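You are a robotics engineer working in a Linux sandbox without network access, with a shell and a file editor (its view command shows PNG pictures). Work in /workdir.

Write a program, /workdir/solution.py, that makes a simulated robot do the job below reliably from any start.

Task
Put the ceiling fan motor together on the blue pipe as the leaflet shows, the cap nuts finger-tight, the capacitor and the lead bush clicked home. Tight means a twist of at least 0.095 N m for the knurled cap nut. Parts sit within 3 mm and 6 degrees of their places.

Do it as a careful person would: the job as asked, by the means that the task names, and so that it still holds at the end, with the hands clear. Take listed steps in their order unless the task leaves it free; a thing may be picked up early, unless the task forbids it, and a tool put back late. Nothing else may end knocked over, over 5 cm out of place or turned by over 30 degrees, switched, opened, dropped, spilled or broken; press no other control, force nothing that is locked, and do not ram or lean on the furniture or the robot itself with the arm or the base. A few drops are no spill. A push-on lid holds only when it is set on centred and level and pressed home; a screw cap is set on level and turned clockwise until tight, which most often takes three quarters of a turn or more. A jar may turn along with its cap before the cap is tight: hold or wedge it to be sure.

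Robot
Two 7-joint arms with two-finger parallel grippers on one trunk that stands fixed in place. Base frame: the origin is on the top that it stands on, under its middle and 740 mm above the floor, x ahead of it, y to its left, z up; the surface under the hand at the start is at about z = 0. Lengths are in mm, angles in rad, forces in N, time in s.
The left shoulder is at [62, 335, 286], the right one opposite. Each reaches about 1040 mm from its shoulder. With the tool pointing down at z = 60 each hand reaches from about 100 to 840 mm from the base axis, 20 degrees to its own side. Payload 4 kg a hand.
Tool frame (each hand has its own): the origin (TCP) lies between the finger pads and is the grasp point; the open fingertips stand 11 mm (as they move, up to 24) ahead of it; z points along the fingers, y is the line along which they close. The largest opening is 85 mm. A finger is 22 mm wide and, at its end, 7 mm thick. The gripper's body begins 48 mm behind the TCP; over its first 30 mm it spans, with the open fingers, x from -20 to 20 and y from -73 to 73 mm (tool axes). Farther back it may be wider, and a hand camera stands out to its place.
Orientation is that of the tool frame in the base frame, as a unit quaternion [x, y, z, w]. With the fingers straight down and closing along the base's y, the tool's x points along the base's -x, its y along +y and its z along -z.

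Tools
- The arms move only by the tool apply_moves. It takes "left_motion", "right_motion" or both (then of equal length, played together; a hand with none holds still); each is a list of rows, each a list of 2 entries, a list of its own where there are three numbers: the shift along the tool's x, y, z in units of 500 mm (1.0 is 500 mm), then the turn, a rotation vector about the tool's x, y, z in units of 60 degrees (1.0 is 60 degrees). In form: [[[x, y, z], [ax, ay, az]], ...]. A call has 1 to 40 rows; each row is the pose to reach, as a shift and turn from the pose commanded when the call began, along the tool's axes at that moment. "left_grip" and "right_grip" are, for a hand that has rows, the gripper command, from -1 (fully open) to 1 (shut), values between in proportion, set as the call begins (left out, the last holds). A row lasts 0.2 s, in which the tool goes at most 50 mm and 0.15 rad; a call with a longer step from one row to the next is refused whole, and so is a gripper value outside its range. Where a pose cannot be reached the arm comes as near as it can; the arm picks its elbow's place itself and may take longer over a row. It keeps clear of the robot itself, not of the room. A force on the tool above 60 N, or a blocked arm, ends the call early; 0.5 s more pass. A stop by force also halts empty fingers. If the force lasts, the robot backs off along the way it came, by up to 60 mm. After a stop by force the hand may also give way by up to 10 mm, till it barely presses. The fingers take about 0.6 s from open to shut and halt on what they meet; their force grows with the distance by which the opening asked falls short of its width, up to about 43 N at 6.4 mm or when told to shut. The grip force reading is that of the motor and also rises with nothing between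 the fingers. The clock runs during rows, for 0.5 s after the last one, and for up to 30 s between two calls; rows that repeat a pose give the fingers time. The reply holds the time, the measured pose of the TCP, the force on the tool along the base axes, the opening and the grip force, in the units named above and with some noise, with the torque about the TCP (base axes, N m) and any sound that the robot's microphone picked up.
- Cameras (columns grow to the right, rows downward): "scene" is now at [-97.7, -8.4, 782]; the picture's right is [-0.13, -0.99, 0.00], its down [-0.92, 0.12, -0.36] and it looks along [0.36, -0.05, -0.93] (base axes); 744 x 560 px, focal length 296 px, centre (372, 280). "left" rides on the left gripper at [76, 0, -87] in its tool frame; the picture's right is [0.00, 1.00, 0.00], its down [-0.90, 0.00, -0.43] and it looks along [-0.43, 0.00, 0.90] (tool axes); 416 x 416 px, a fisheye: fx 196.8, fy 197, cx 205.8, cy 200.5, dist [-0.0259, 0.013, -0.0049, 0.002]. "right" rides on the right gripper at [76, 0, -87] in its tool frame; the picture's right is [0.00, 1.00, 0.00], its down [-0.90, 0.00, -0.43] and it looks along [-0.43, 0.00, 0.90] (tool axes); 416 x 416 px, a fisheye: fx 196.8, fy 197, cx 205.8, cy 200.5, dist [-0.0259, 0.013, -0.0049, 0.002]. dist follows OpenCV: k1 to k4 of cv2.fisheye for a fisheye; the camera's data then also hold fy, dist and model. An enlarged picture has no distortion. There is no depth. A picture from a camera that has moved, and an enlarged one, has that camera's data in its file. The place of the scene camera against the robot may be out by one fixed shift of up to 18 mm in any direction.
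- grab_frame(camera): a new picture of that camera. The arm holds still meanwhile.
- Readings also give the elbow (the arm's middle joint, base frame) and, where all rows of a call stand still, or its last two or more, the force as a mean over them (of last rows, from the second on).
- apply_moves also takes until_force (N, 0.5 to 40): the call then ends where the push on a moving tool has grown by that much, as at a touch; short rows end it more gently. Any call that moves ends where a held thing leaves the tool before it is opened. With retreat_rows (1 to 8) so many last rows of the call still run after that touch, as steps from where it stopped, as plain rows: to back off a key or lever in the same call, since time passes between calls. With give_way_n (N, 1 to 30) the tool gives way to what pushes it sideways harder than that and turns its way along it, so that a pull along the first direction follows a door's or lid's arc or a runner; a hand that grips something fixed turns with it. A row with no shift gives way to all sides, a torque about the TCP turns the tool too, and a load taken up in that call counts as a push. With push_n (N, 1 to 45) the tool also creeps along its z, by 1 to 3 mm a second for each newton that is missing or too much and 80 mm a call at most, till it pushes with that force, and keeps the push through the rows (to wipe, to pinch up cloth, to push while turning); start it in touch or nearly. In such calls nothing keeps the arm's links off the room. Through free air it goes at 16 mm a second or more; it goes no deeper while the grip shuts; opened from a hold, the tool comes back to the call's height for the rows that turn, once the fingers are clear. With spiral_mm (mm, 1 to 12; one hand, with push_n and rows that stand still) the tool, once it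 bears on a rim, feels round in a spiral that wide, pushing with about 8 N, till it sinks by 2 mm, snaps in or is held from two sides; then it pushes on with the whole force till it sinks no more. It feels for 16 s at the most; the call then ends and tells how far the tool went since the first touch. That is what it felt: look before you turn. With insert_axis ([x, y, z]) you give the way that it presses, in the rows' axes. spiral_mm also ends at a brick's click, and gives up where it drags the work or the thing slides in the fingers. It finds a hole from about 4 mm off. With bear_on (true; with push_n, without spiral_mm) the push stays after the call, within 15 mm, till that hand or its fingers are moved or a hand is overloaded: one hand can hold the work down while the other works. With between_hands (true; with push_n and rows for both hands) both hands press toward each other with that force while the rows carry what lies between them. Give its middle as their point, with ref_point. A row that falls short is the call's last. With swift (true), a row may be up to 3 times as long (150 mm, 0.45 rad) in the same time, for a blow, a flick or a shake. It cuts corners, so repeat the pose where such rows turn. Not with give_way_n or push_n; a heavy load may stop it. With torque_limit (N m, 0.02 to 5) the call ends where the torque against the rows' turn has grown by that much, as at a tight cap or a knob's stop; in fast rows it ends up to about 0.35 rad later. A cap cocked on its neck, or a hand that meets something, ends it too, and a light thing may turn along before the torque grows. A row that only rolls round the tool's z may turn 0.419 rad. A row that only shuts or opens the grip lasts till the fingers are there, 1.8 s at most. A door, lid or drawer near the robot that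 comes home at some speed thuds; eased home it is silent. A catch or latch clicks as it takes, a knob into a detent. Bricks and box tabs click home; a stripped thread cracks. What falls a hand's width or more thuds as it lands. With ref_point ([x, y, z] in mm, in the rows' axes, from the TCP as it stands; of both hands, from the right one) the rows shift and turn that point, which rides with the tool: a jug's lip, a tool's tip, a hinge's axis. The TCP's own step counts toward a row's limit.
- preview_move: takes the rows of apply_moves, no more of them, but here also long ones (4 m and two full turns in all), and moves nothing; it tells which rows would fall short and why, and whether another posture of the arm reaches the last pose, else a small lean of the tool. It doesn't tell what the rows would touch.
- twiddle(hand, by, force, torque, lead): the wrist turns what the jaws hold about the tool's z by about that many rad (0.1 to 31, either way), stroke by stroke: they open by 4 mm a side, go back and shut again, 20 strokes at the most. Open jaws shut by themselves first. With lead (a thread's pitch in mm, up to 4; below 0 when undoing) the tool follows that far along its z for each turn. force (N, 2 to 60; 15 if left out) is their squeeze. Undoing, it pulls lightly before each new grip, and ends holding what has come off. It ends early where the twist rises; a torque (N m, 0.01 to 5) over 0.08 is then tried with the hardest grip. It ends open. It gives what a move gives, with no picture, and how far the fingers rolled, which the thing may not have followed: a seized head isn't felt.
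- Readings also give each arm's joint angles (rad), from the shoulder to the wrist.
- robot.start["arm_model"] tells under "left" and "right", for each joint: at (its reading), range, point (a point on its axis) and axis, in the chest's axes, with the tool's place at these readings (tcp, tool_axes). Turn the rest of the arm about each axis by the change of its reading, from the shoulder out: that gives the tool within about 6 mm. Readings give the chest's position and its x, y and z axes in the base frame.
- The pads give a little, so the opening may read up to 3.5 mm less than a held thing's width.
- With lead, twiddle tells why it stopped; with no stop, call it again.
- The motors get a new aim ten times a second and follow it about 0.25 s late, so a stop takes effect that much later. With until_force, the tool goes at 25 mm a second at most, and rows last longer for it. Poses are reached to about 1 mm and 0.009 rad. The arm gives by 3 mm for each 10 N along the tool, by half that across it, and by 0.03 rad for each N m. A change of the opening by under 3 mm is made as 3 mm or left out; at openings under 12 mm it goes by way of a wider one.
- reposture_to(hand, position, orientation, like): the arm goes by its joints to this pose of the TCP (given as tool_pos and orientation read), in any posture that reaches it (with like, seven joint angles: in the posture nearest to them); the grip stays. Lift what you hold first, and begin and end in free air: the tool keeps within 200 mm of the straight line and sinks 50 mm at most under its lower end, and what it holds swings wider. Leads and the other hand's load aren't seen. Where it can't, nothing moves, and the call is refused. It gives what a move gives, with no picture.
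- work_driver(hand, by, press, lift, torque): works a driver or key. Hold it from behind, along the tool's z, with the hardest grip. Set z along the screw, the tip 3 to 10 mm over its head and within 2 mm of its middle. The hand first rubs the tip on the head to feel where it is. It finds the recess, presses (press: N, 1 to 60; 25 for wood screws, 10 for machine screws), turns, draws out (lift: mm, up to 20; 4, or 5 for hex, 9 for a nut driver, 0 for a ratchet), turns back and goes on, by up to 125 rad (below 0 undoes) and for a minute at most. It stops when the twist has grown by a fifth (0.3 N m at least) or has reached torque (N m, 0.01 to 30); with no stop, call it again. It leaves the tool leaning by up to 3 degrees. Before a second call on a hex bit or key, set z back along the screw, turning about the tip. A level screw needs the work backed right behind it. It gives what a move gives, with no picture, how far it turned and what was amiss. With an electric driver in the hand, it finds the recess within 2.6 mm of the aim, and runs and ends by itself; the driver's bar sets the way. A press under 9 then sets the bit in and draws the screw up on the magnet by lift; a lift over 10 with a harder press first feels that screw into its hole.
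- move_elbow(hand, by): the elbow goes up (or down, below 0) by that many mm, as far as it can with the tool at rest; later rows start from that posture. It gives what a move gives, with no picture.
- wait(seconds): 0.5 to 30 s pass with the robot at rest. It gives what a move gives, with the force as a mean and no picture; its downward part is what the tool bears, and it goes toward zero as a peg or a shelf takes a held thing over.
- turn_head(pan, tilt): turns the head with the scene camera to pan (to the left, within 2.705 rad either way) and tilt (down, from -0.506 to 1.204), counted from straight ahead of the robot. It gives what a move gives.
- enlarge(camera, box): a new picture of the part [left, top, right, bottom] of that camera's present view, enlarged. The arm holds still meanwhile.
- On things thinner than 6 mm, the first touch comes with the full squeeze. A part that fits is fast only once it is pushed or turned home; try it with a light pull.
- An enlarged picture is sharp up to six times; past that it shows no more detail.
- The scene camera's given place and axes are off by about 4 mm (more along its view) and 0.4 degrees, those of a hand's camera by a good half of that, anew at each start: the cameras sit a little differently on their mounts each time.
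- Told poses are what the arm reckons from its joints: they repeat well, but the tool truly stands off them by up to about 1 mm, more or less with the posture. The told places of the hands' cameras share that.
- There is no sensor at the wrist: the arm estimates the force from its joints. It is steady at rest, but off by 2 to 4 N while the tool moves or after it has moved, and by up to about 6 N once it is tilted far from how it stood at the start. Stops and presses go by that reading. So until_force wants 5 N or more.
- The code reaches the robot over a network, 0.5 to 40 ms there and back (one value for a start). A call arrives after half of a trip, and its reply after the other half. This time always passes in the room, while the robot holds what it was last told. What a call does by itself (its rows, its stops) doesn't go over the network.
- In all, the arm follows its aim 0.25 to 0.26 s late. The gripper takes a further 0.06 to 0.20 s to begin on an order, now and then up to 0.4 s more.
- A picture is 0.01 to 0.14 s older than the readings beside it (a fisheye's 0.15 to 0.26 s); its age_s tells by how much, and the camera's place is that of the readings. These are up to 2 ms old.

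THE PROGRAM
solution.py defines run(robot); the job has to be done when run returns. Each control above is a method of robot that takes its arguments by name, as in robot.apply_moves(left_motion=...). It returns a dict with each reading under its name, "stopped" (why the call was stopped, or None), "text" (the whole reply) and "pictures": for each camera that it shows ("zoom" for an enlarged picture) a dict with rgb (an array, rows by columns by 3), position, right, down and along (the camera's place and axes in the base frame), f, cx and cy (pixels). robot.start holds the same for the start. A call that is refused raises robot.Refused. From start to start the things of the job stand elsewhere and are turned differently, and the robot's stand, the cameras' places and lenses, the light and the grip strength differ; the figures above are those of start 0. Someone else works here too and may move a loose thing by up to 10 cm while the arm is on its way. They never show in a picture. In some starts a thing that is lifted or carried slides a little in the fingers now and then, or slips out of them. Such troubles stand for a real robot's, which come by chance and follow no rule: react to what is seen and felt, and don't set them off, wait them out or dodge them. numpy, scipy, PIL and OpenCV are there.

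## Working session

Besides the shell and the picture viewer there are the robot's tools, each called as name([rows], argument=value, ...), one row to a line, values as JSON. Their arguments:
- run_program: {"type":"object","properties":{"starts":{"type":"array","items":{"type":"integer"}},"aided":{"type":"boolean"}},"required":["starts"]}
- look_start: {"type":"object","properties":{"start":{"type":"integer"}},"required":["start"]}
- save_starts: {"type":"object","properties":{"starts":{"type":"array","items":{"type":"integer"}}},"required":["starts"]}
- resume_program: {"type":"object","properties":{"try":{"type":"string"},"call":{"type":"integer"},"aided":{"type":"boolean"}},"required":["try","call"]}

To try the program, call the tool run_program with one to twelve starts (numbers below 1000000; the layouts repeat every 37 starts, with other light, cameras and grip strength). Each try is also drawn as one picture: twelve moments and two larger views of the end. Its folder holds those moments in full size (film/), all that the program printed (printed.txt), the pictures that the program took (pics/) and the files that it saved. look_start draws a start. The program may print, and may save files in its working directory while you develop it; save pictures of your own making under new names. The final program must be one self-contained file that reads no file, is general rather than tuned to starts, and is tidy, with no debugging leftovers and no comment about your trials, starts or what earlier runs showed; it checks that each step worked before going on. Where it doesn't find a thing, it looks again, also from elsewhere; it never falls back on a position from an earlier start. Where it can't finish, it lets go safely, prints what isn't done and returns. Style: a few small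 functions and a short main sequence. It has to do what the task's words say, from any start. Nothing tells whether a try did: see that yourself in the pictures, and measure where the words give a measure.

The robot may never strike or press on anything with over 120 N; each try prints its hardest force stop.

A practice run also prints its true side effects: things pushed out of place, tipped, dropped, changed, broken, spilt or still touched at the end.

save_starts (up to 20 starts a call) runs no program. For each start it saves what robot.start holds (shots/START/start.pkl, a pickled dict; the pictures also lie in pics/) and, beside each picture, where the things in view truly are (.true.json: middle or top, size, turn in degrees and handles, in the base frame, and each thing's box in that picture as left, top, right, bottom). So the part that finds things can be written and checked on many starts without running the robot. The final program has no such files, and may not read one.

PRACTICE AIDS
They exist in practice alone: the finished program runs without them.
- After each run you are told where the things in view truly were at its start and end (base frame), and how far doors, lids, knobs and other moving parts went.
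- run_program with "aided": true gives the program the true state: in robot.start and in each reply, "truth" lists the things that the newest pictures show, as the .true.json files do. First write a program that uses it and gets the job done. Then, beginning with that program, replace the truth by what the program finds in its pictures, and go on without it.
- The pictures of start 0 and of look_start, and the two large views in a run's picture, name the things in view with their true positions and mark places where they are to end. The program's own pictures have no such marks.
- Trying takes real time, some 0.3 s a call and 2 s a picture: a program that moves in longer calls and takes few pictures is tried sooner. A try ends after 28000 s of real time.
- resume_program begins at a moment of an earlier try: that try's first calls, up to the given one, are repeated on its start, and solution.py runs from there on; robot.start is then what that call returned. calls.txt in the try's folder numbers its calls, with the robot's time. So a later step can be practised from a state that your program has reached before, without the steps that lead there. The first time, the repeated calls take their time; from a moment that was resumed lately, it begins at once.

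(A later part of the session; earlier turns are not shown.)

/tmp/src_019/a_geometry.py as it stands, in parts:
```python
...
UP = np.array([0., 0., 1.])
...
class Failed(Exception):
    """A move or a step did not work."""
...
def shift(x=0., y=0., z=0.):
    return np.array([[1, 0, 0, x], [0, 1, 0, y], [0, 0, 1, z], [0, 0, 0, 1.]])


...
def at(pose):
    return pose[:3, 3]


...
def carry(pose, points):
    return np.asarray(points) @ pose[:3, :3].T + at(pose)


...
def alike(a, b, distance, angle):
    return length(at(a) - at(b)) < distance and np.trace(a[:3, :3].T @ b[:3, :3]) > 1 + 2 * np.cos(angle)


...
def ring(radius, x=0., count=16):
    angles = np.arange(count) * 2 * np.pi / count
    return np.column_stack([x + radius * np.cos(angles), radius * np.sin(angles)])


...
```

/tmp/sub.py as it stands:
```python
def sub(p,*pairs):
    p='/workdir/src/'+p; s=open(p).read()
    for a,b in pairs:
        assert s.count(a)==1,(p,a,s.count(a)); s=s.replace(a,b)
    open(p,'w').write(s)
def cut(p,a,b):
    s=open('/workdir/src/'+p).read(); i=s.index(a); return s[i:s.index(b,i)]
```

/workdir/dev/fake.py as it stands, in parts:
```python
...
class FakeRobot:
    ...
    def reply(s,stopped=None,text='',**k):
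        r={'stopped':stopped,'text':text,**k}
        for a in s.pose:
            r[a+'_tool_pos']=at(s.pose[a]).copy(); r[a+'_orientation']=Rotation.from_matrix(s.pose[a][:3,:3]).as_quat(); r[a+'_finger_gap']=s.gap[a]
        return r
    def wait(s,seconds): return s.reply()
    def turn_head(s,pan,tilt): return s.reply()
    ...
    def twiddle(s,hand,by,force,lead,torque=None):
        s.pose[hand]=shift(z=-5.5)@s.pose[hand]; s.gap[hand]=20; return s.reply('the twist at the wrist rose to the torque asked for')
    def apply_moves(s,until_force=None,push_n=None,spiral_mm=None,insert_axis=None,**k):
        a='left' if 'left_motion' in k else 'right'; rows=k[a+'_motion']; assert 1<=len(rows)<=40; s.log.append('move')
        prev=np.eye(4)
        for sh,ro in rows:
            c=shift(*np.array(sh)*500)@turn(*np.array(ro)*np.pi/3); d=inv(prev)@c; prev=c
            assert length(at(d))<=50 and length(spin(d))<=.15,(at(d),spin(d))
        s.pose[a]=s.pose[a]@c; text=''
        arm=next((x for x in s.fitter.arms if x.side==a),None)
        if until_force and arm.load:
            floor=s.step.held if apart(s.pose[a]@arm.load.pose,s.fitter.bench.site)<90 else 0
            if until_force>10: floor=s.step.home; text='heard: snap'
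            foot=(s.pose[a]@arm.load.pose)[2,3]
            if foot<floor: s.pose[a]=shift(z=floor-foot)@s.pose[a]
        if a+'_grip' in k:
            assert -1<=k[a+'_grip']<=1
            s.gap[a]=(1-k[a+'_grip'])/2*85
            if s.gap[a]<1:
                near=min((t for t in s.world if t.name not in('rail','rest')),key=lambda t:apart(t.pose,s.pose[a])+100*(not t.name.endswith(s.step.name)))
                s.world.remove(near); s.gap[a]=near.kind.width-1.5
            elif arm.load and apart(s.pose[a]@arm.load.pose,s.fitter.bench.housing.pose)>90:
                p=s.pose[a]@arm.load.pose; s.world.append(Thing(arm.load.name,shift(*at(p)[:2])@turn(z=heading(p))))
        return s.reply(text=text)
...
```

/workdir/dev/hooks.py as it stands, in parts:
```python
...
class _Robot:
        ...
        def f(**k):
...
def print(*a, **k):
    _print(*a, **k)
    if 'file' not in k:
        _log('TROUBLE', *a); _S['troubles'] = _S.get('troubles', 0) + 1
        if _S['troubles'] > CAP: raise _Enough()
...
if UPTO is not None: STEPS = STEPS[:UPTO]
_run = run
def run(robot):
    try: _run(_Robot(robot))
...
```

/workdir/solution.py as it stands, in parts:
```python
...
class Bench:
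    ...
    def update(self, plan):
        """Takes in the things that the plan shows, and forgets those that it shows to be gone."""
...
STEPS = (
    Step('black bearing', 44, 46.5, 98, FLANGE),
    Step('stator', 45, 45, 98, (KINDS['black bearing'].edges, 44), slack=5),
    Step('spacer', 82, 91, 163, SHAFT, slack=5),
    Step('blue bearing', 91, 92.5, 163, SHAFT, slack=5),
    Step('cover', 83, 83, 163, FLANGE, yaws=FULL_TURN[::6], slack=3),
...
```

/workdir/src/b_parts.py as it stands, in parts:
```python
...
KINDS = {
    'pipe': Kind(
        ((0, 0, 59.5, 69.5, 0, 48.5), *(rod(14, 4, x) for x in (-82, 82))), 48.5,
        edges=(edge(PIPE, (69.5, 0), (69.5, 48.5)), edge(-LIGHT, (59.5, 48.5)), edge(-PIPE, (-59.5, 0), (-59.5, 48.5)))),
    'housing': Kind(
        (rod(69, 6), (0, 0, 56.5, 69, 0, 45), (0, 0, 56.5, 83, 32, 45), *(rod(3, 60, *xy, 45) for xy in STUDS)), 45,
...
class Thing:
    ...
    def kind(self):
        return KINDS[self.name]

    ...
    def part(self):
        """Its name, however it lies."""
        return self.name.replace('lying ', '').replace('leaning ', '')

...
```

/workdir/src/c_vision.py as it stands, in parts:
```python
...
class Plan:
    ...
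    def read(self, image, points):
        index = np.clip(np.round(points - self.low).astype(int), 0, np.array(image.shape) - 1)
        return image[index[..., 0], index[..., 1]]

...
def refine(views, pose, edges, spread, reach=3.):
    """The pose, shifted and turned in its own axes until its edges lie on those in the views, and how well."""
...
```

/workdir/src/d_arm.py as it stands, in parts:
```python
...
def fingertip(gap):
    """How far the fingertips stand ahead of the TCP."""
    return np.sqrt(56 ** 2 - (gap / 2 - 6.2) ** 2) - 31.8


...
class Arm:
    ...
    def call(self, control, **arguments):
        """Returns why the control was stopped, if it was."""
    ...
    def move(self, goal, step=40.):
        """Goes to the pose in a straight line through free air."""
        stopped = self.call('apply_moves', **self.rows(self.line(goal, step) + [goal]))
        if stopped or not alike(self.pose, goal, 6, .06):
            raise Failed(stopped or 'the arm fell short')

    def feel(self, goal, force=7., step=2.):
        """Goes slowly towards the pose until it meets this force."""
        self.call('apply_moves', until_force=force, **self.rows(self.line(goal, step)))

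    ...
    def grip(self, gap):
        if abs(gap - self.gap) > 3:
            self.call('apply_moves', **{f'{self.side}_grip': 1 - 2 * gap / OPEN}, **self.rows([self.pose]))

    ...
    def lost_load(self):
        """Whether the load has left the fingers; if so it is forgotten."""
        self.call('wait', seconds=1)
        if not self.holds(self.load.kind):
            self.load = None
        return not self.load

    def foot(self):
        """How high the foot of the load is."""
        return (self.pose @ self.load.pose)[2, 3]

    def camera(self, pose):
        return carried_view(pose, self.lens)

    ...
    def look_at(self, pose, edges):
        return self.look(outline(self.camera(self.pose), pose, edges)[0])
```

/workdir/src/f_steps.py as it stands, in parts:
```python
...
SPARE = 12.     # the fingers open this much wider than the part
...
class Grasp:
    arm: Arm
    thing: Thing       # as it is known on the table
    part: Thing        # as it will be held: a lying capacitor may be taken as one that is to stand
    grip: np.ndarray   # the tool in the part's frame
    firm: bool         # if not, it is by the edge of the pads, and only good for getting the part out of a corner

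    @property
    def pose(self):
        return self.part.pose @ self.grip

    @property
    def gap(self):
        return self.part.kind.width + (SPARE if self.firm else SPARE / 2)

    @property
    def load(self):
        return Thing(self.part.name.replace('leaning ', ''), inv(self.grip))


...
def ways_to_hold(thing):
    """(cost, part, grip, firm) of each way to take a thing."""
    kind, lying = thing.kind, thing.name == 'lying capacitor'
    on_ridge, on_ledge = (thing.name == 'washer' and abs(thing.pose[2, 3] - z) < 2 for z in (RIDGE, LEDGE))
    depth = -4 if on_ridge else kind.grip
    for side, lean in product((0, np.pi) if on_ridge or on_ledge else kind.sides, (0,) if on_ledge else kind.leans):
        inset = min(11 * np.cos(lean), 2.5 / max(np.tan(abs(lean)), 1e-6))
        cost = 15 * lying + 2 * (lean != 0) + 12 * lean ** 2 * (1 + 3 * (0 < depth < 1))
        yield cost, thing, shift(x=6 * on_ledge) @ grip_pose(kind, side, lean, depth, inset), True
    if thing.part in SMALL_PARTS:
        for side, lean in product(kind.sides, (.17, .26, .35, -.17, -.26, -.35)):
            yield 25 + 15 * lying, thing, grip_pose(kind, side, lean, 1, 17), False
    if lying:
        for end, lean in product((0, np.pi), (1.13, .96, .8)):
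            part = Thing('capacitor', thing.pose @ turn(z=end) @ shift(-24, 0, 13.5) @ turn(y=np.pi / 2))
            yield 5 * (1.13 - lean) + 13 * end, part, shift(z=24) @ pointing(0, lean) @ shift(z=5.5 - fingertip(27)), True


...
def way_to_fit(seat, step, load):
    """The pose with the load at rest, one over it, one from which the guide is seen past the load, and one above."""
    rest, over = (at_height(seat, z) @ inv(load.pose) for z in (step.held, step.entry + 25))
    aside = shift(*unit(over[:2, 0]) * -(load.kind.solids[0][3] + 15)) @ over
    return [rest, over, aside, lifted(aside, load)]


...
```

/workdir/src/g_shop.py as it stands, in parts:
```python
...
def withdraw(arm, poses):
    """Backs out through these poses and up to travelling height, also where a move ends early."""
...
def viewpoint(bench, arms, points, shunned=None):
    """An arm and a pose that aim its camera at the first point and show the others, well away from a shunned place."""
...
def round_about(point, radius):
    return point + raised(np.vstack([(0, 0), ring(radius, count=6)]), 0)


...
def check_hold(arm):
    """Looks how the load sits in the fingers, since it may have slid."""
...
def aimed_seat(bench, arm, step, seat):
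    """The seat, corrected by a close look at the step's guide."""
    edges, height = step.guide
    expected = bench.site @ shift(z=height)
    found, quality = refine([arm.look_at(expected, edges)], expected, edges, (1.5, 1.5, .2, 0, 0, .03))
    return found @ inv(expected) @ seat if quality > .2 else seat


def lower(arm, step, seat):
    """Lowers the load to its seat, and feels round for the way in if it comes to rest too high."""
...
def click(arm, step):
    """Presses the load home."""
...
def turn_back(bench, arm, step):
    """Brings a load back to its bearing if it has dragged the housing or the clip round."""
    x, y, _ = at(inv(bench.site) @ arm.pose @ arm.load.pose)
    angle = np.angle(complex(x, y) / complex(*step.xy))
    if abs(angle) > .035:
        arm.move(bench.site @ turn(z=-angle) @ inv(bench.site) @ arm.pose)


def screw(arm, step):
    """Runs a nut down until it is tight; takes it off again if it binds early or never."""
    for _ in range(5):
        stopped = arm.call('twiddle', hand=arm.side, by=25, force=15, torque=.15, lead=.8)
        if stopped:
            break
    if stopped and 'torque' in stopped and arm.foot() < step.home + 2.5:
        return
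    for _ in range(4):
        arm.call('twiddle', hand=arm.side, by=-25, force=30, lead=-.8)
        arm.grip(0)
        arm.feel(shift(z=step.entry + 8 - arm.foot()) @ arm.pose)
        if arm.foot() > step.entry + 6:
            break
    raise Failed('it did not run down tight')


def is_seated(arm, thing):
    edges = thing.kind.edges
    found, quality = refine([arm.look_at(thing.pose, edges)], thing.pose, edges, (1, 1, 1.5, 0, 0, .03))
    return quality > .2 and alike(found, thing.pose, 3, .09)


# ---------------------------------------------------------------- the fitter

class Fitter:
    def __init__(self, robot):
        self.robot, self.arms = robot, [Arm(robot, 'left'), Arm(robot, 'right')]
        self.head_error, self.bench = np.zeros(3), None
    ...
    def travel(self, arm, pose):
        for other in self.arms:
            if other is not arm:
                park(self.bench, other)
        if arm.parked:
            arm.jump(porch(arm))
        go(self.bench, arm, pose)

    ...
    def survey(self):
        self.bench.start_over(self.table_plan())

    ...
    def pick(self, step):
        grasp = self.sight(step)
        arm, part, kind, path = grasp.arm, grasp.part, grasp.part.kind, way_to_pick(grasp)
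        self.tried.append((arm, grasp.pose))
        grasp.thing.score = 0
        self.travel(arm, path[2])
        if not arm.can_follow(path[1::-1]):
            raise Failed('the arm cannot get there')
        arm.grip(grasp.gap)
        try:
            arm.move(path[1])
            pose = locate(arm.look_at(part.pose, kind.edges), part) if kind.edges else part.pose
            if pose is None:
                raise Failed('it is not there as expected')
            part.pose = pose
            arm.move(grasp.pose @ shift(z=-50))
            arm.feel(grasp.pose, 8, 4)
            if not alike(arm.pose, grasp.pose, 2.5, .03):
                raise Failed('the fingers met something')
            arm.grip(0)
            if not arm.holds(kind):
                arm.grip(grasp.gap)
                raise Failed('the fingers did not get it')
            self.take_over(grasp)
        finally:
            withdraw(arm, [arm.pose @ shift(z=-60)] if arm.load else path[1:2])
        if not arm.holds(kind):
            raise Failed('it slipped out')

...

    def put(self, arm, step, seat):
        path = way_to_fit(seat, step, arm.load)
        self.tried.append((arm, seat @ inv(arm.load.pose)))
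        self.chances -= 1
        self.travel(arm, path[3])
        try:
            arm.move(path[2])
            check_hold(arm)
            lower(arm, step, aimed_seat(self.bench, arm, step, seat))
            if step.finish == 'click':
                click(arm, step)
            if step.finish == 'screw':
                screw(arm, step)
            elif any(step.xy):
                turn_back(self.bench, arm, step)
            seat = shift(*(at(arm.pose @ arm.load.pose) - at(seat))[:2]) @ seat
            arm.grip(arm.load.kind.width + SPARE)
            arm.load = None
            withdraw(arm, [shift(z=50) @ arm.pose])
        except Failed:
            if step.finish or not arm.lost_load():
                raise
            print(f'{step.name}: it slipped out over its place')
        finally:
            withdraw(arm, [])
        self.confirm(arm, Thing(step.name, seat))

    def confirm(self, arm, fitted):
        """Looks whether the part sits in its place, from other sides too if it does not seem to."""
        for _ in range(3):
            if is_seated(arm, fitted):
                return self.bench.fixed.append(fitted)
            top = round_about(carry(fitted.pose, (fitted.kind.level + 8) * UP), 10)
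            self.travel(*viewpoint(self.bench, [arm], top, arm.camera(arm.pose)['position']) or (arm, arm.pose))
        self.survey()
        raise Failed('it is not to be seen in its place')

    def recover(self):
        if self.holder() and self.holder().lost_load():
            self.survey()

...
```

```bash
cd /workdir && cat dev/lib.py; grep -h "is_seated" runs/020_start*/log.txt | awk '{print $6}' | sort -n | head -30 | tr '\n' ' '; echo; grep -h "is_seated" runs/020_start11/log.txt | cut -c1-220
```

```text
import glob, pickle, json, sys, time
import numpy as np
from PIL import Image, ImageDraw
for _f in sorted(glob.glob('/workdir/src/*.py')): exec(compile(open(_f).read(),_f,'exec'))
np.set_printoptions(precision=2,suppress=True,linewidth=220)
def load(path):
    c=json.load(open(path+'.json'))
    for k in('position','right','down','along'): c[k]=np.array(c[k])
    c['rgb']=np.array(Image.open(path+'.png').convert('RGB')); return c
def overlay(view,items,size=416,text=''):
    k=size/view['rgb'].shape[1]; im=Image.fromarray((255*(view['rgb']/255)**.7).astype(np.uint8)).resize((size,int(view['rgb'].shape[0]*k)),Image.LANCZOS); d=ImageDraw.Draw(im)
    for pose,edges in items:
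        for u,v in project(view,outline(view,pose,edges)[0])*k: d.ellipse([u-1,v-1,u+.5,v+.5],fill=(0,255,255))
    d.text((2,2),text,fill=(255,255,0)); return im
def sheet(ims,cols,out='/tmp/m.png'):
    w,h=max(i.width for i in ims),max(i.height for i in ims); M=Image.new('RGB',(w*cols,h*((len(ims)+cols-1)//cols)))
    for k,i in enumerate(ims): M.paste(i,(k%cols*w,k//cols*h))
    M.save(out)
NAMES={'black-sealed bearing':'black bearing','blue-sealed bearing':'blue bearing','rewound fan stator':'stator','brass spacer':'spacer','brown top cover':'cover','red fibre washer':'washer','knurled cap nut':'nut','capacitor clip':'clip','white running capacitor':'lying capacitor','black lead bush':'bush','studded rotor housing':'housing'}
import os
def pics(run): return [f[:-4] for f in sorted(glob.glob(f'/workdir/runs/{run}/pics/*.png'),key=lambda f:int(os.path.basename(f).split('_')[0])) if not os.path.basename(f).startswith('000')]
def pic_of(run):
    """call number of the log -> picture path"""
    ids=[int(l.split()[0]) for l in open(f'/workdir/runs/{run}/log.txt') if ' . enlar' in l or ' . grab_' in l]
    return dict(zip(ids,pics(run)))
def ortho(views,low,high,level=10,k=1,gain=1.3):
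    xy=np.stack(np.meshgrid(np.arange(low[0],high[0],1/k),np.arange(low[1],high[1],1/k),indexing='ij'),-1)
    pts=np.dstack([xy,np.full(xy.shape[:2],level)]); im=np.full(pts.shape,np.nan,np.float32)
    for v in views: im=np.where(np.isnan(im),colours_at(v,project(v,pts)),im)
    return Image.fromarray(np.clip(np.exp(np.nan_to_num(im))*gain,0,255).astype(np.uint8)[::-1,::-1])
def show_fits(run,pick,cols=4,size=380,out='/tmp/m.png',which='after'):
    P=pic_of(run); ims=[]
    for f in pickle.load(open(f'/workdir/runs/{run}/fits.pkl','rb')):
        for v,p,e in f[which]:
            if pick(f,v['id']): ims.append(overlay(dict(v,rgb=load(P[v['id']])['rgb']),[(p,e)],size,'%d %s %s q%.2f'%(v['id'],f['step'],f['who'],f['q'])))
    sheet(ims,cols,out); return len(ims)
0.08 0.09 0.41 0.41 0.43 0.43 0.47 0.47 0.48 0.49 0.52 0.53 0.53 0.54 0.54 0.55 0.57 0.57 0.58 0.61 0.61 0.62 0.62 0.62 0.62 0.63 0.63 0.63 0.63 0.63 
  77    164   fit is_seated q 1.00 x 0.32 -0.20 0.30 0.000 0.000 -0.000 [384.2 -5.5 44.3 | tilt 0.0 yaw -15.1] TRUTH aled bearing [385.0, -5.0, 49.0] foot 44.0 tilt 0 yaw 135.0
 109    217   fit is_seated q 0.71 x -3.01 1.18 1.40 0.000 0.000 0.000 [385.6 -5.2 46.4 | tilt 0.0 yaw -15.1] TRUTH d fan stator [385.0, -5.0, 104.0] foot 45.0 tilt 0 yaw -122.0
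 111    221   fit is_seated q 0.09 x -1.58 0.86 0.10 0.000 0.000 -0.000 [386.9 -5.9 45.1 | tilt 0.0 yaw -15.1] TRUTH d fan stator [385.0, -5.0, 104.0] foot 45.0 tilt 0 yaw -122.0
 113    225   fit is_seated q 0.08 x -0.13 -0.43 -0.10 0.000 0.000 -0.000 [387.9 -7.5 44.9 | tilt 0.0 yaw -15.1] TRUTH d fan stator [385.0, -5.0, 104.0] foot 45.0 tilt 0 yaw -122.0
```

```bash
cd /workdir && cat /tmp/slides.py | head -40; grep -H -E "left the tool|slipped|thud" runs/01[6-9]_start*/log.txt runs/020_start*/log.txt | grep -v TROUBLE | sed 's/runs\///; s/\/log.txt//' | cut -c1-200
```

```text
import re,sys,glob
for f in sorted(sum((glob.glob(f'/workdir/runs/{r}_start*/log.txt') for r in sys.argv[1:]),[])):
    L=open(f).read().split('\n'); out=[]; seen=set()
    for i,l in enumerate(L):
        m=re.match(r'\s*(\d+)\s+\d+\s+fit measure q ([\d.]+) x (\S+) (\S+) (\S+) (\S+) (\S+) (\S+) .*TRUTH (.*?) \[',l)
        if m and float(m[2])>.55 and (abs(float(m[3]))>2.6 or abs(float(m[5]))>2.5 or abs(float(m[7]))>.05 or abs(float(m[8]))>.05) and m[1] not in seen:
            seen.add(m[1]); out.append(f'{m[1]} {m[9]} q{m[2]} x{m[3]} z{m[5]} ry{m[7]} rz{m[8]}')
        if 'TROUBLE' in l and ('slipped' in l or 'left the tool' in l): out.append('DROP '+l.split()[0]+' '+l.split('TROUBLE')[1].split(':')[0])
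    if out: print(f.split('/')[-2],' | '.join(out))
016_start4: 102    214     . apply l  [204.6  77.4 171. ] F [ 1.2  1.9 -0.2] gap 0.0 stopped in row 5 (left hand): the held thing left the tool; the commanded pose is now the measured one 
016_start4: 130    266     . apply r  [198.2  84.9 301.1] F [-2.8 -1.4  0.9] gap 0.0 stopped in row 5 (right hand): the held thing left the tool; the commanded pose is now the measured one HEARD thud
018_start4: 142    280     . apply r  [ 551.1 -274.7   85.3] F [-1.6 -1.   0. ] gap 0.0 gf 25.0 stopped in row 5 (right hand): the held thing left the tool; the commanded pose is now the measured one 
018_start4: 195    371     . apply l  [444.1 268.9  95.2] F [0.  2.1 0.2] gap 5.6 gf 4.0 stopped in row 4 (left hand): the held thing left the tool; the commanded pose is now the measured one 
019_start16: 101    251     . repos l  [504.8 176.  234.6] F [-0.9  2.2  0.8] gap 0.0 gf 23.2 stopped (left hand): the held thing left the tool; the commanded pose is now the measured one HEARD thud
019_start2: 176    373     . apply r  [235.3 165.6  87.4] F [ 0.1  3.7 -0.5] gap 0.0 gf 28.6 stopped in row 5 (right hand): the held thing left the tool; the commanded pose is now the measured one 
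019_start4:  72    156     . apply l  [384.6  44.1 129.1] F [0.5 0.8 2.9] gap 0.0 gf 25.3 stopped in row 2 (left hand): the held thing left the tool; the commanded pose is now the measured one 
019_start8: 156    325     . apply l  [ 245.3 -274.7   86.9] F [ 0.4  0.1 -0.1] gap 0.0 gf 28.6 stopped in row 5 (left hand): the held thing left the tool; the commanded pose is now the measured one 
019_start8: 283    525     . apply l  [246.3  17.5  85.4] F [ 0.4  0.2 -0.4] gap 23.9 gf 0.2 stopped in row 4 (left hand): the held thing left the tool; the commanded pose is now the measured one 
020_start5:  97    237     . repos l  [523.4 296.3 285.3] F [1.4 2.6 0. ] gap 0.0 gf 17.9 stopped (left hand): the held thing left the tool; the commanded pose is now the measured one HEARD thud
020_start5: 139    313     . apply l  [323.3 133.6  73.3] F [-0.6 -0.4 -0.5] gap 0.0 gf 25.2 stopped in row 3 (left hand): the held thing left the tool; the commanded pose is now the measured one 
020_start5: 309    589     . apply r  [408.8  54.6 212.7] F [ 0.7 -1.4 -0.7] gap 0.0 gf 25.8 stopped in row 5 (right hand): the held thing left the tool; the commanded pose is now the measured one HEA
020_start5: 577   1618     . twidd l {'by': 25} [280.9 199.3 133. ] F [ 1.5 -1.7  0.6] gap 0.0 gf 27.1 the grip shut on nothing HEARD thud
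```

```bash
cd /workdir && cp -r src /tmp/src_020 && cat > /tmp/e1.py <<'EOF'
exec(open('/tmp/sub.py').read())
sub('g_shop.py',
(cut('g_shop.py','def screw(arm, step):','# ---------------------------------------------------------------- the fitter'),
'''def screw(arm, step):
    """Runs a nut down until it is tight; takes it off again if it binds at once or never."""
    for count in range(1, 6):
        stopped = arm.call('twiddle', hand=arm.side, by=25, force=15, torque=.15, lead=.8)
        if stopped:
            break
        arm.feel(shift(z=max(step.home + 1.5, step.held - 2.7 * count) - arm.foot()) @ arm.pose)
    if stopped and 'torque' in stopped and count > 1:
        return
    for _ in range(4):
        if arm.gap > 5 and arm.foot() < step.entry + 6:
            arm.call('twiddle', hand=arm.side, by=-25, force=30, lead=-.8)
            arm.grip(0)
            arm.feel(shift(z=step.entry + 8 - arm.foot()) @ arm.pose)
    raise Failed('it did not run down tight')


def is_seated(arm, thing):
    edges = thing.kind.edges
    view = arm.look_at(thing.pose, edges)
    for xy in np.vstack([(0, 0), ring(2, count=4)]):
        found, quality = refine([view], shift(*xy) @ thing.pose, edges, (1, 1, 1.5, 0, 0, .03))
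        if quality > .25 and alike(found, thing.pose, 3, .09):
            return True
    return False


'''),
('''        cost = 15 * lying + 2 * (lean != 0) + 12 * lean ** 2 * (1 + 3 * (0 < depth < 1))
''','''        cost = 15 * lying + (lean != 0) * (2 + 30 * (0 < depth < 1)) + 12 * lean ** 2
'''),
('depth = -4 if on_ridge','depth = -2.5 if on_ridge'),
('''                raise Failed('the fingers met something')
''','''                raise Failed('the fingers met something')
            if 0 < grasp.depth < 1:
                arm.feel(shift(z=-3.5) @ grasp.pose, 6, 1)
'''),
)
EOF
grep -n "def ways_to_hold" -B8 -A20 src/g_shop.py | head -5; grep -n "def ways_to_hold" src/*.py; grep -n "def screw" src/*.py; cat dev/exp_*.py | grep -n "touch" | head
```

```text
src/f_steps.py:73:def ways_to_hold(thing):
src/g_shop.py:153:def screw(arm, step):
501:    for n,(mode,target) in enumerate([('touch',11),('touch',0),('touch',11),('touch',0),('press',11),('press',0),('lean',11),('lean',0),('touch',11),('touch',0)]):
```

```bash
cd /workdir && cat > /tmp/e1.py <<'EOF'
exec(open('/tmp/sub.py').read())
sub('g_shop.py',
(cut('g_shop.py','def screw(arm, step):','# ---------------------------------------------------------------- the fitter'),
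'''def screw(arm, step):
    """Runs a nut down until it is tight; takes it off again if it binds at once or never."""
    for count in range(1, 6):
        stopped = arm.call('twiddle', hand=arm.side, by=25, force=15, torque=.15, lead=.8)
        if stopped:
            break
        arm.feel(shift(z=max(step.home + 1.5, step.held - 2.7 * count) - arm.foot()) @ arm.pose)
    if stopped and 'torque' in stopped and count > 1:
        return
    for _ in range(4):
        if arm.gap > 5 and arm.foot() < step.entry + 6:
            arm.call('twiddle', hand=arm.side, by=-25, force=30, lead=-.8)
            arm.grip(0)
            arm.feel(shift(z=step.entry + 8 - arm.foot()) @ arm.pose)
    raise Failed('it did not run down tight')


def is_seated(arm, thing):
    edges = thing.kind.edges
    view = arm.look_at(thing.pose, edges)
    for xy in np.vstack([(0, 0), ring(2, count=4)]):
        found, quality = refine([view], shift(*xy) @ thing.pose, edges, (1, 1, 1.5, 0, 0, .03))
        if quality > .25 and alike(found, thing.pose, 3, .09):
            return True
    return False


'''),
('''                raise Failed('the fingers met something')
''','''                raise Failed('the fingers met something')
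            if grasp.flush:
                arm.feel(shift(z=-3.5) @ grasp.pose, 6, 1)
'''),
(cut('g_shop.py','    def put(self, arm, step, seat):','    def recover(self):'),
'''    def put(self, arm, step, seat):
        path, felt = way_to_fit(seat, step, arm.load), False
        self.tried.append((arm, seat @ inv(arm.load.pose)))
        self.chances -= 1
        self.travel(arm, path[3])
        try:
            arm.move(path[2])
            check_hold(arm)
            seat = aimed_seat(self.bench, arm, step, seat)
            lower(arm, step, seat)
            if step.finish == 'click':
                click(arm, step)
            if step.finish == 'screw':
                self.chances = 0
                screw(arm, step)
            elif any(step.xy):
                turn_back(self.bench, arm, step)
                seat = shift(*(at(arm.pose @ arm.load.pose) - at(seat))[:2]) @ seat
            arm.grip(arm.load.kind.width + SPARE)
            arm.load, felt = None, True
            withdraw(arm, [shift(z=50) @ arm.pose])
        except Failed:
            if step.finish or not arm.lost_load():
                raise
            print(f'{step.name}: it slipped out over its place')
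        finally:
            withdraw(arm, [])
        self.confirm(arm, Thing(step.name, seat), felt)

    def confirm(self, arm, fitted, felt):
        """Looks whether the part sits in its place; one that was felt to go home is doubted only if it turns up elsewhere."""
        for _ in range(3):
            if is_seated(arm, fitted):
                return self.bench.fixed.append(fitted)
            top = round_about(carry(fitted.pose, (fitted.kind.level + 8) * UP), 10)
            self.travel(*viewpoint(self.bench, [arm], top, arm.camera(arm.pose)['position']) or (arm, arm.pose))
        known = self.bench.count(fitted.name)
        self.survey()
        if not felt or self.bench.count(fitted.name) > known:
            raise Failed('it is not to be seen in its place')
        print(f'{fitted.name}: it was felt to go home, but the pictures do not bear that out')
        self.bench.fixed.append(fitted)

'''),
)
sub('f_steps.py',
('''        cost = 15 * lying + 2 * (lean != 0) + 12 * lean ** 2 * (1 + 3 * (0 < depth < 1))
''','''        cost = 15 * lying + (lean != 0) * (2 + 30 * (0 < depth < 1)) + 12 * lean ** 2
'''),
('depth = -4 if on_ridge','depth = -2.5 if on_ridge'),
('''    @property
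    def load(self):
''','''    @property
    def flush(self):
        """Whether the part is so thin that the fingertips have to touch what it lies on."""
        return 0 < carry(self.grip, fingertip(self.part.kind.width) * UP)[2] < 1

    @property
    def load(self):
'''))
EOF
python3 /tmp/e1.py; sed -n 225,250p src/f_steps.py; wc -l src/*; grep -n "def lifted" src/*.py
```

```text
  102 src/a_geometry.py
  154 src/b_parts.py
  250 src/c_vision.py
  146 src/d_arm.py
  131 src/e_bench.py
  162 src/f_steps.py
  562 src/g_shop.py
 1507 total
src/f_steps.py:96:def lifted(pose, load=None):
```

```bash
cd /workdir && python3 - <<'EOF'
s=open('dev/hooks.py').read()
s=s.replace('''_run = run
''','''_STATES = {}; _install = Fitter.install
def _save(f, step):
    b = f.bench; T = lambda ts: [(t.name, t.pose, t.score) for t in ts]
    if step in STEPS:
        _STATES[STEPS.index(step)] = dict(call=_S['n'], bench={k: v for k, v in vars(b).items() if k not in ('loose', 'fixed', 'housing')}, loose=T(b.loose), fixed=T(b.fixed),
            head=f.head_error, arms=[(a.lens_error, a.parked) for a in f.arms])
        pickle.dump(_STATES, open('states.pkl', 'wb'))
def _restore(f):
    import base64, zlib
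    st = pickle.loads(zlib.decompress(base64.b64decode(STATE))); b = f.bench = Bench.__new__(Bench); vars(b).update(st['bench'])
    b.loose, b.fixed = ([Thing(*t) for t in st[k]] for k in ('loose', 'fixed')); b.housing = b.fixed[1]; f.head_error = st['head']
    for a, (e, p) in zip(f.arms, st['arms']): a.lens_error, a.parked = e, p
def install(f, step): _save(f, step); return _install(f, step)
Fitter.install = install
if STATE:
    Fitter.prepare = _restore; Fitter.take_stock = lambda f: None; STEPS = STEPS[FROM:]
_run = run
''')
open('dev/hooks.py','w').write(s)
EOF
cat > build.sh <<'EOF'
#!/bin/bash
# build.sh final | dev | fast  [steps to do] [cap on troubles] [run to resume] [step to resume at] [extra hook file]
cd /workdir
cat src/*.py | sed -e :a -e '/^\n*$/{$d;N;ba' -e '}' > solution.py
if [ "$1" != final ]; then (echo; echo "FAST, UPTO, CAP = $([ "$1" = fast ] && echo True || echo False), ${2:-None}, ${3:-10}"
  if [ -n "$4" ] && [ "$4" != - ]; then python3 -c "
import pickle,base64,zlib,sys
st=pickle.load(open('runs/$4/states.pkl','rb'))[$5]; print('resume at call',st['call'],file=sys.stderr)
print('FROM, STATE = $5,',repr(base64.b64encode(zlib.compress(pickle.dumps(st))).decode()))"; else echo "STATE = None"; fi
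  cat dev/hooks.py $6) >> solution.py; fi
python3 -m py_compile solution.py && wc -l solution.py
EOF
OMP_NUM_THREADS=1 timeout 500 python3 dev/fake.py 0 13 2>&1 | cut -c1-220; ./build.sh fast None 10
```

```text
== 0 prepare 17s jumps 18 unseen 901  missing: nut, nut
  stock   3.7s look 404,23 l(447,23); look 374,-186 l(358,-158); look 124,-366 l(195,-324); look 134,353 l(171,375); look 194,-456 r(231,-477); look 204,443 r(204,360); look 424,-86 r(396,-101); look 104,-526 r(147,-525)
  black bearing   0.4s j6 m14 p5 l pick black bearing lean 0 swing -1.4 
  stator          0.7s j4 m15 p7 l pick stator lean 0 swing -1.1 
  spacer          1.4s j3 m15 p5 l pick spacer lean 20 swing -1.2 
  blue bearing    1.9s j3 m15 p5 l pick blue bearing lean 10 swing -1.2 
  cover           0.3s j2 m16 p6 l pick cover lean 0 swing -0.3 
  washer          0.2s j6 m15 p5 r pick washer lean 0 swing 1.3 
  washer          0.3s j2 m16 p5 r pick washer lean 0 swing 1.4 
  washer          0.2s j3 m15 p5 r pick washer lean 0 swing 1.4 
  washer          0.1s j3 m15 p5 r pick washer lean 0 swing 1.3 
  nut            18.2s j17 m92 p20 r pick nut lean 0 swing 1.2; set down [259. 119.]; r pick nut lean 0 swing 1.2; set down [259. 119.]; r pick nut lean 0 swing 1.2; SURVEY; r pick nut lean 0 swing -0.3 nut: it did not r
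 self.put(arm, step, seat)
           ~~~~~~~~^^^^^^^^^^^^^^^^^
  File "/workdir/src/g_shop.py", line 445, in put
    screw(arm, step)
    ~~~~~^^^^^^^^^^^
  File "/workdir/src/g_shop.py", line 165, in screw
    arm.grip(0)
    ~~~~~~~~^^^
  File "/workdir/src/d_arm.py", line 116, in grip
    self.call('apply_moves', **{f'{self.side}_grip': 1 - 2 * gap / OPEN}, **self.rows([self.pose]))
    ~~~~~~~~~^^^^^^^^^^^^^^^^^^^^^^^^^^^^^^^^^^^^^^^^^^^^^^^^^^^^^^^^^^^^^^^^^^^^^^^^^^^^^^^^^^^^^^
  File "/workdir/src/d_arm.py", line 39, in call
    self.reply = getattr(self.robot, control)(**arguments)
                 ~~~~~~~~~~~~~~~~~~~~~~~~~~~~^^^^^^^^^^^^^
  File "/workdir/dev/fake.py", line 62, in apply_moves
    near=min((t for t in s.world if t.name not in('rail','rest')),key=lambda t:apart(t.pose,s.pose[a])+100*(not t.name.endswith(s.step.name)))
ValueError: min() iterable argument is empty

== 13 prepare 16s jumps 18 unseen 809 rest(FALSE 308,-106) missing: washer, nut
  stock   0.2s look 337,123 r(309,107); look 117,373 r(188,331)
  black bearing   0.8s j3 m14 p5 r pick black bearing lean 0 swing 1.1 
  stator          0.8s j7 m14 p7 l pick stator lean 0 swing -1.3 
  spacer          0.8s j3 m15 p5 l pick spacer lean 0 swing -1.0 
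  blue bearing    0.6s j3 m15 p5 l pick blue bearing lean 0 swing -1.3 
  cover           0.5s j3 m15 p6 l pick cover lean 10 swing -0.2 
  washer          0.5s j5 m16 p5 r pick washer lean 0 swing 1.4 
  washer          0.7s j4 m15 p5 r pick washer lean 10 swing 1.3 
  washer          0.4s j6 m15 p5 l pick washer lean 43 swing 1.3 
  washer          0.4s j6 m15 p5 r pick washer lean 10 swing 1.4 
  nut            48.6s j24 m86 p20 l pick nut lean 0 swing 0.4; set down [392. -72.]; l pick nut lean 0 swing -0.9; SURVEY; l pick nut lean 0 swing 0.4; SURVEY; l pick nut lean 0 swing 0.4; SURVEY nut: it did not run dow
tep)
                                      ~~~~~~~~~~~~~~^^^^^^
  File "/workdir/src/g_shop.py", line 487, in handle
    self.pick(step)
    ~~~~~~~~~^^^^^^
  File "/workdir/src/g_shop.py", line 387, in pick
    arm.grip(0)
    ~~~~~~~~^^^
  File "/workdir/src/d_arm.py", line 116, in grip
    self.call('apply_moves', **{f'{self.side}_grip': 1 - 2 * gap / OPEN}, **self.rows([self.pose]))
    ~~~~~~~~~^^^^^^^^^^^^^^^^^^^^^^^^^^^^^^^^^^^^^^^^^^^^^^^^^^^^^^^^^^^^^^^^^^^^^^^^^^^^^^^^^^^^^^
  File "/workdir/src/d_arm.py", line 39, in call
    self.reply = getattr(self.robot, control)(**arguments)
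                 ~~~~~~~~~~~~~~~~~~~~~~~~~~~~^^^^^^^^^^^^^
  File "/workdir/dev/fake.py", line 62, in apply_moves
    near=min((t for t in s.world if t.name not in('rail','rest')),key=lambda t:apart(t.pose,s.pose[a])+100*(not t.name.endswith(s.step.name)))
ValueError: min() iterable argument is empty

1597 solution.py
```

```bash
cd /workdir && python3 - <<'EOF'
s=open('dev/fake.py').read()
s=s.replace("""        s.pose[hand]=shift(z=-5.5)@s.pose[hand]; s.gap[hand]=20; return s.reply('the twist at the wrist rose to the torque asked for')""",
"""        s.turns=getattr(s,'turns',0)+1; s.pose[hand]=shift(z=-1.5)@s.pose[hand]; s.gap[hand]=20; return s.reply(None if s.turns%3 else 'the twist at the wrist rose to the torque asked for')""")
s=s.replace("floor=s.step.held if apart","floor=(s.step.held if s.gap[a]<s.step_width() else 0) if apart")
s=s.replace("    def wait(s,seconds)","    def step_width(s): return KINDS[s.step.name].width+2\n    def wait(s,seconds)")
open('dev/fake.py','w').write(s)
EOF
OMP_NUM_THREADS=1 timeout 500 python3 dev/fake.py 0 2>&1 | tail -8 | cut -c1-220
```

```text
  washer          0.1s j3 m15 p5 r pick washer lean 0 swing 1.3 
  nut             0.9s j2 m18 p5 r pick nut lean 0 swing 1.2 
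  nut             0.8s j2 m18 p5 r pick nut lean 0 swing 1.2 
  nut             1.1s j6 m17 p5 l pick nut lean 0 swing -1.2 
  nut             1.7s j8 m30 p7 l pick nut lean 43 swing 0.5; set down [259. 119.]; r pick nut lean 0 swing 1.2 
  clip            0.2s j3 m15 p5 r pick clip lean 0 swing 1.1 
  capacitor       1.3s j10 m40 p8 r pick lying capacitor lean 0 swing 0.4; set down [234. 294.]; r pick lying capacitor lean 25 swing 1.1; set down [234.  94.]; r pick capacitor lean 0 swing 1.2 
  bush            1.1s j2 m16 p5 r pick bush lean 0 swing 0.3 
```

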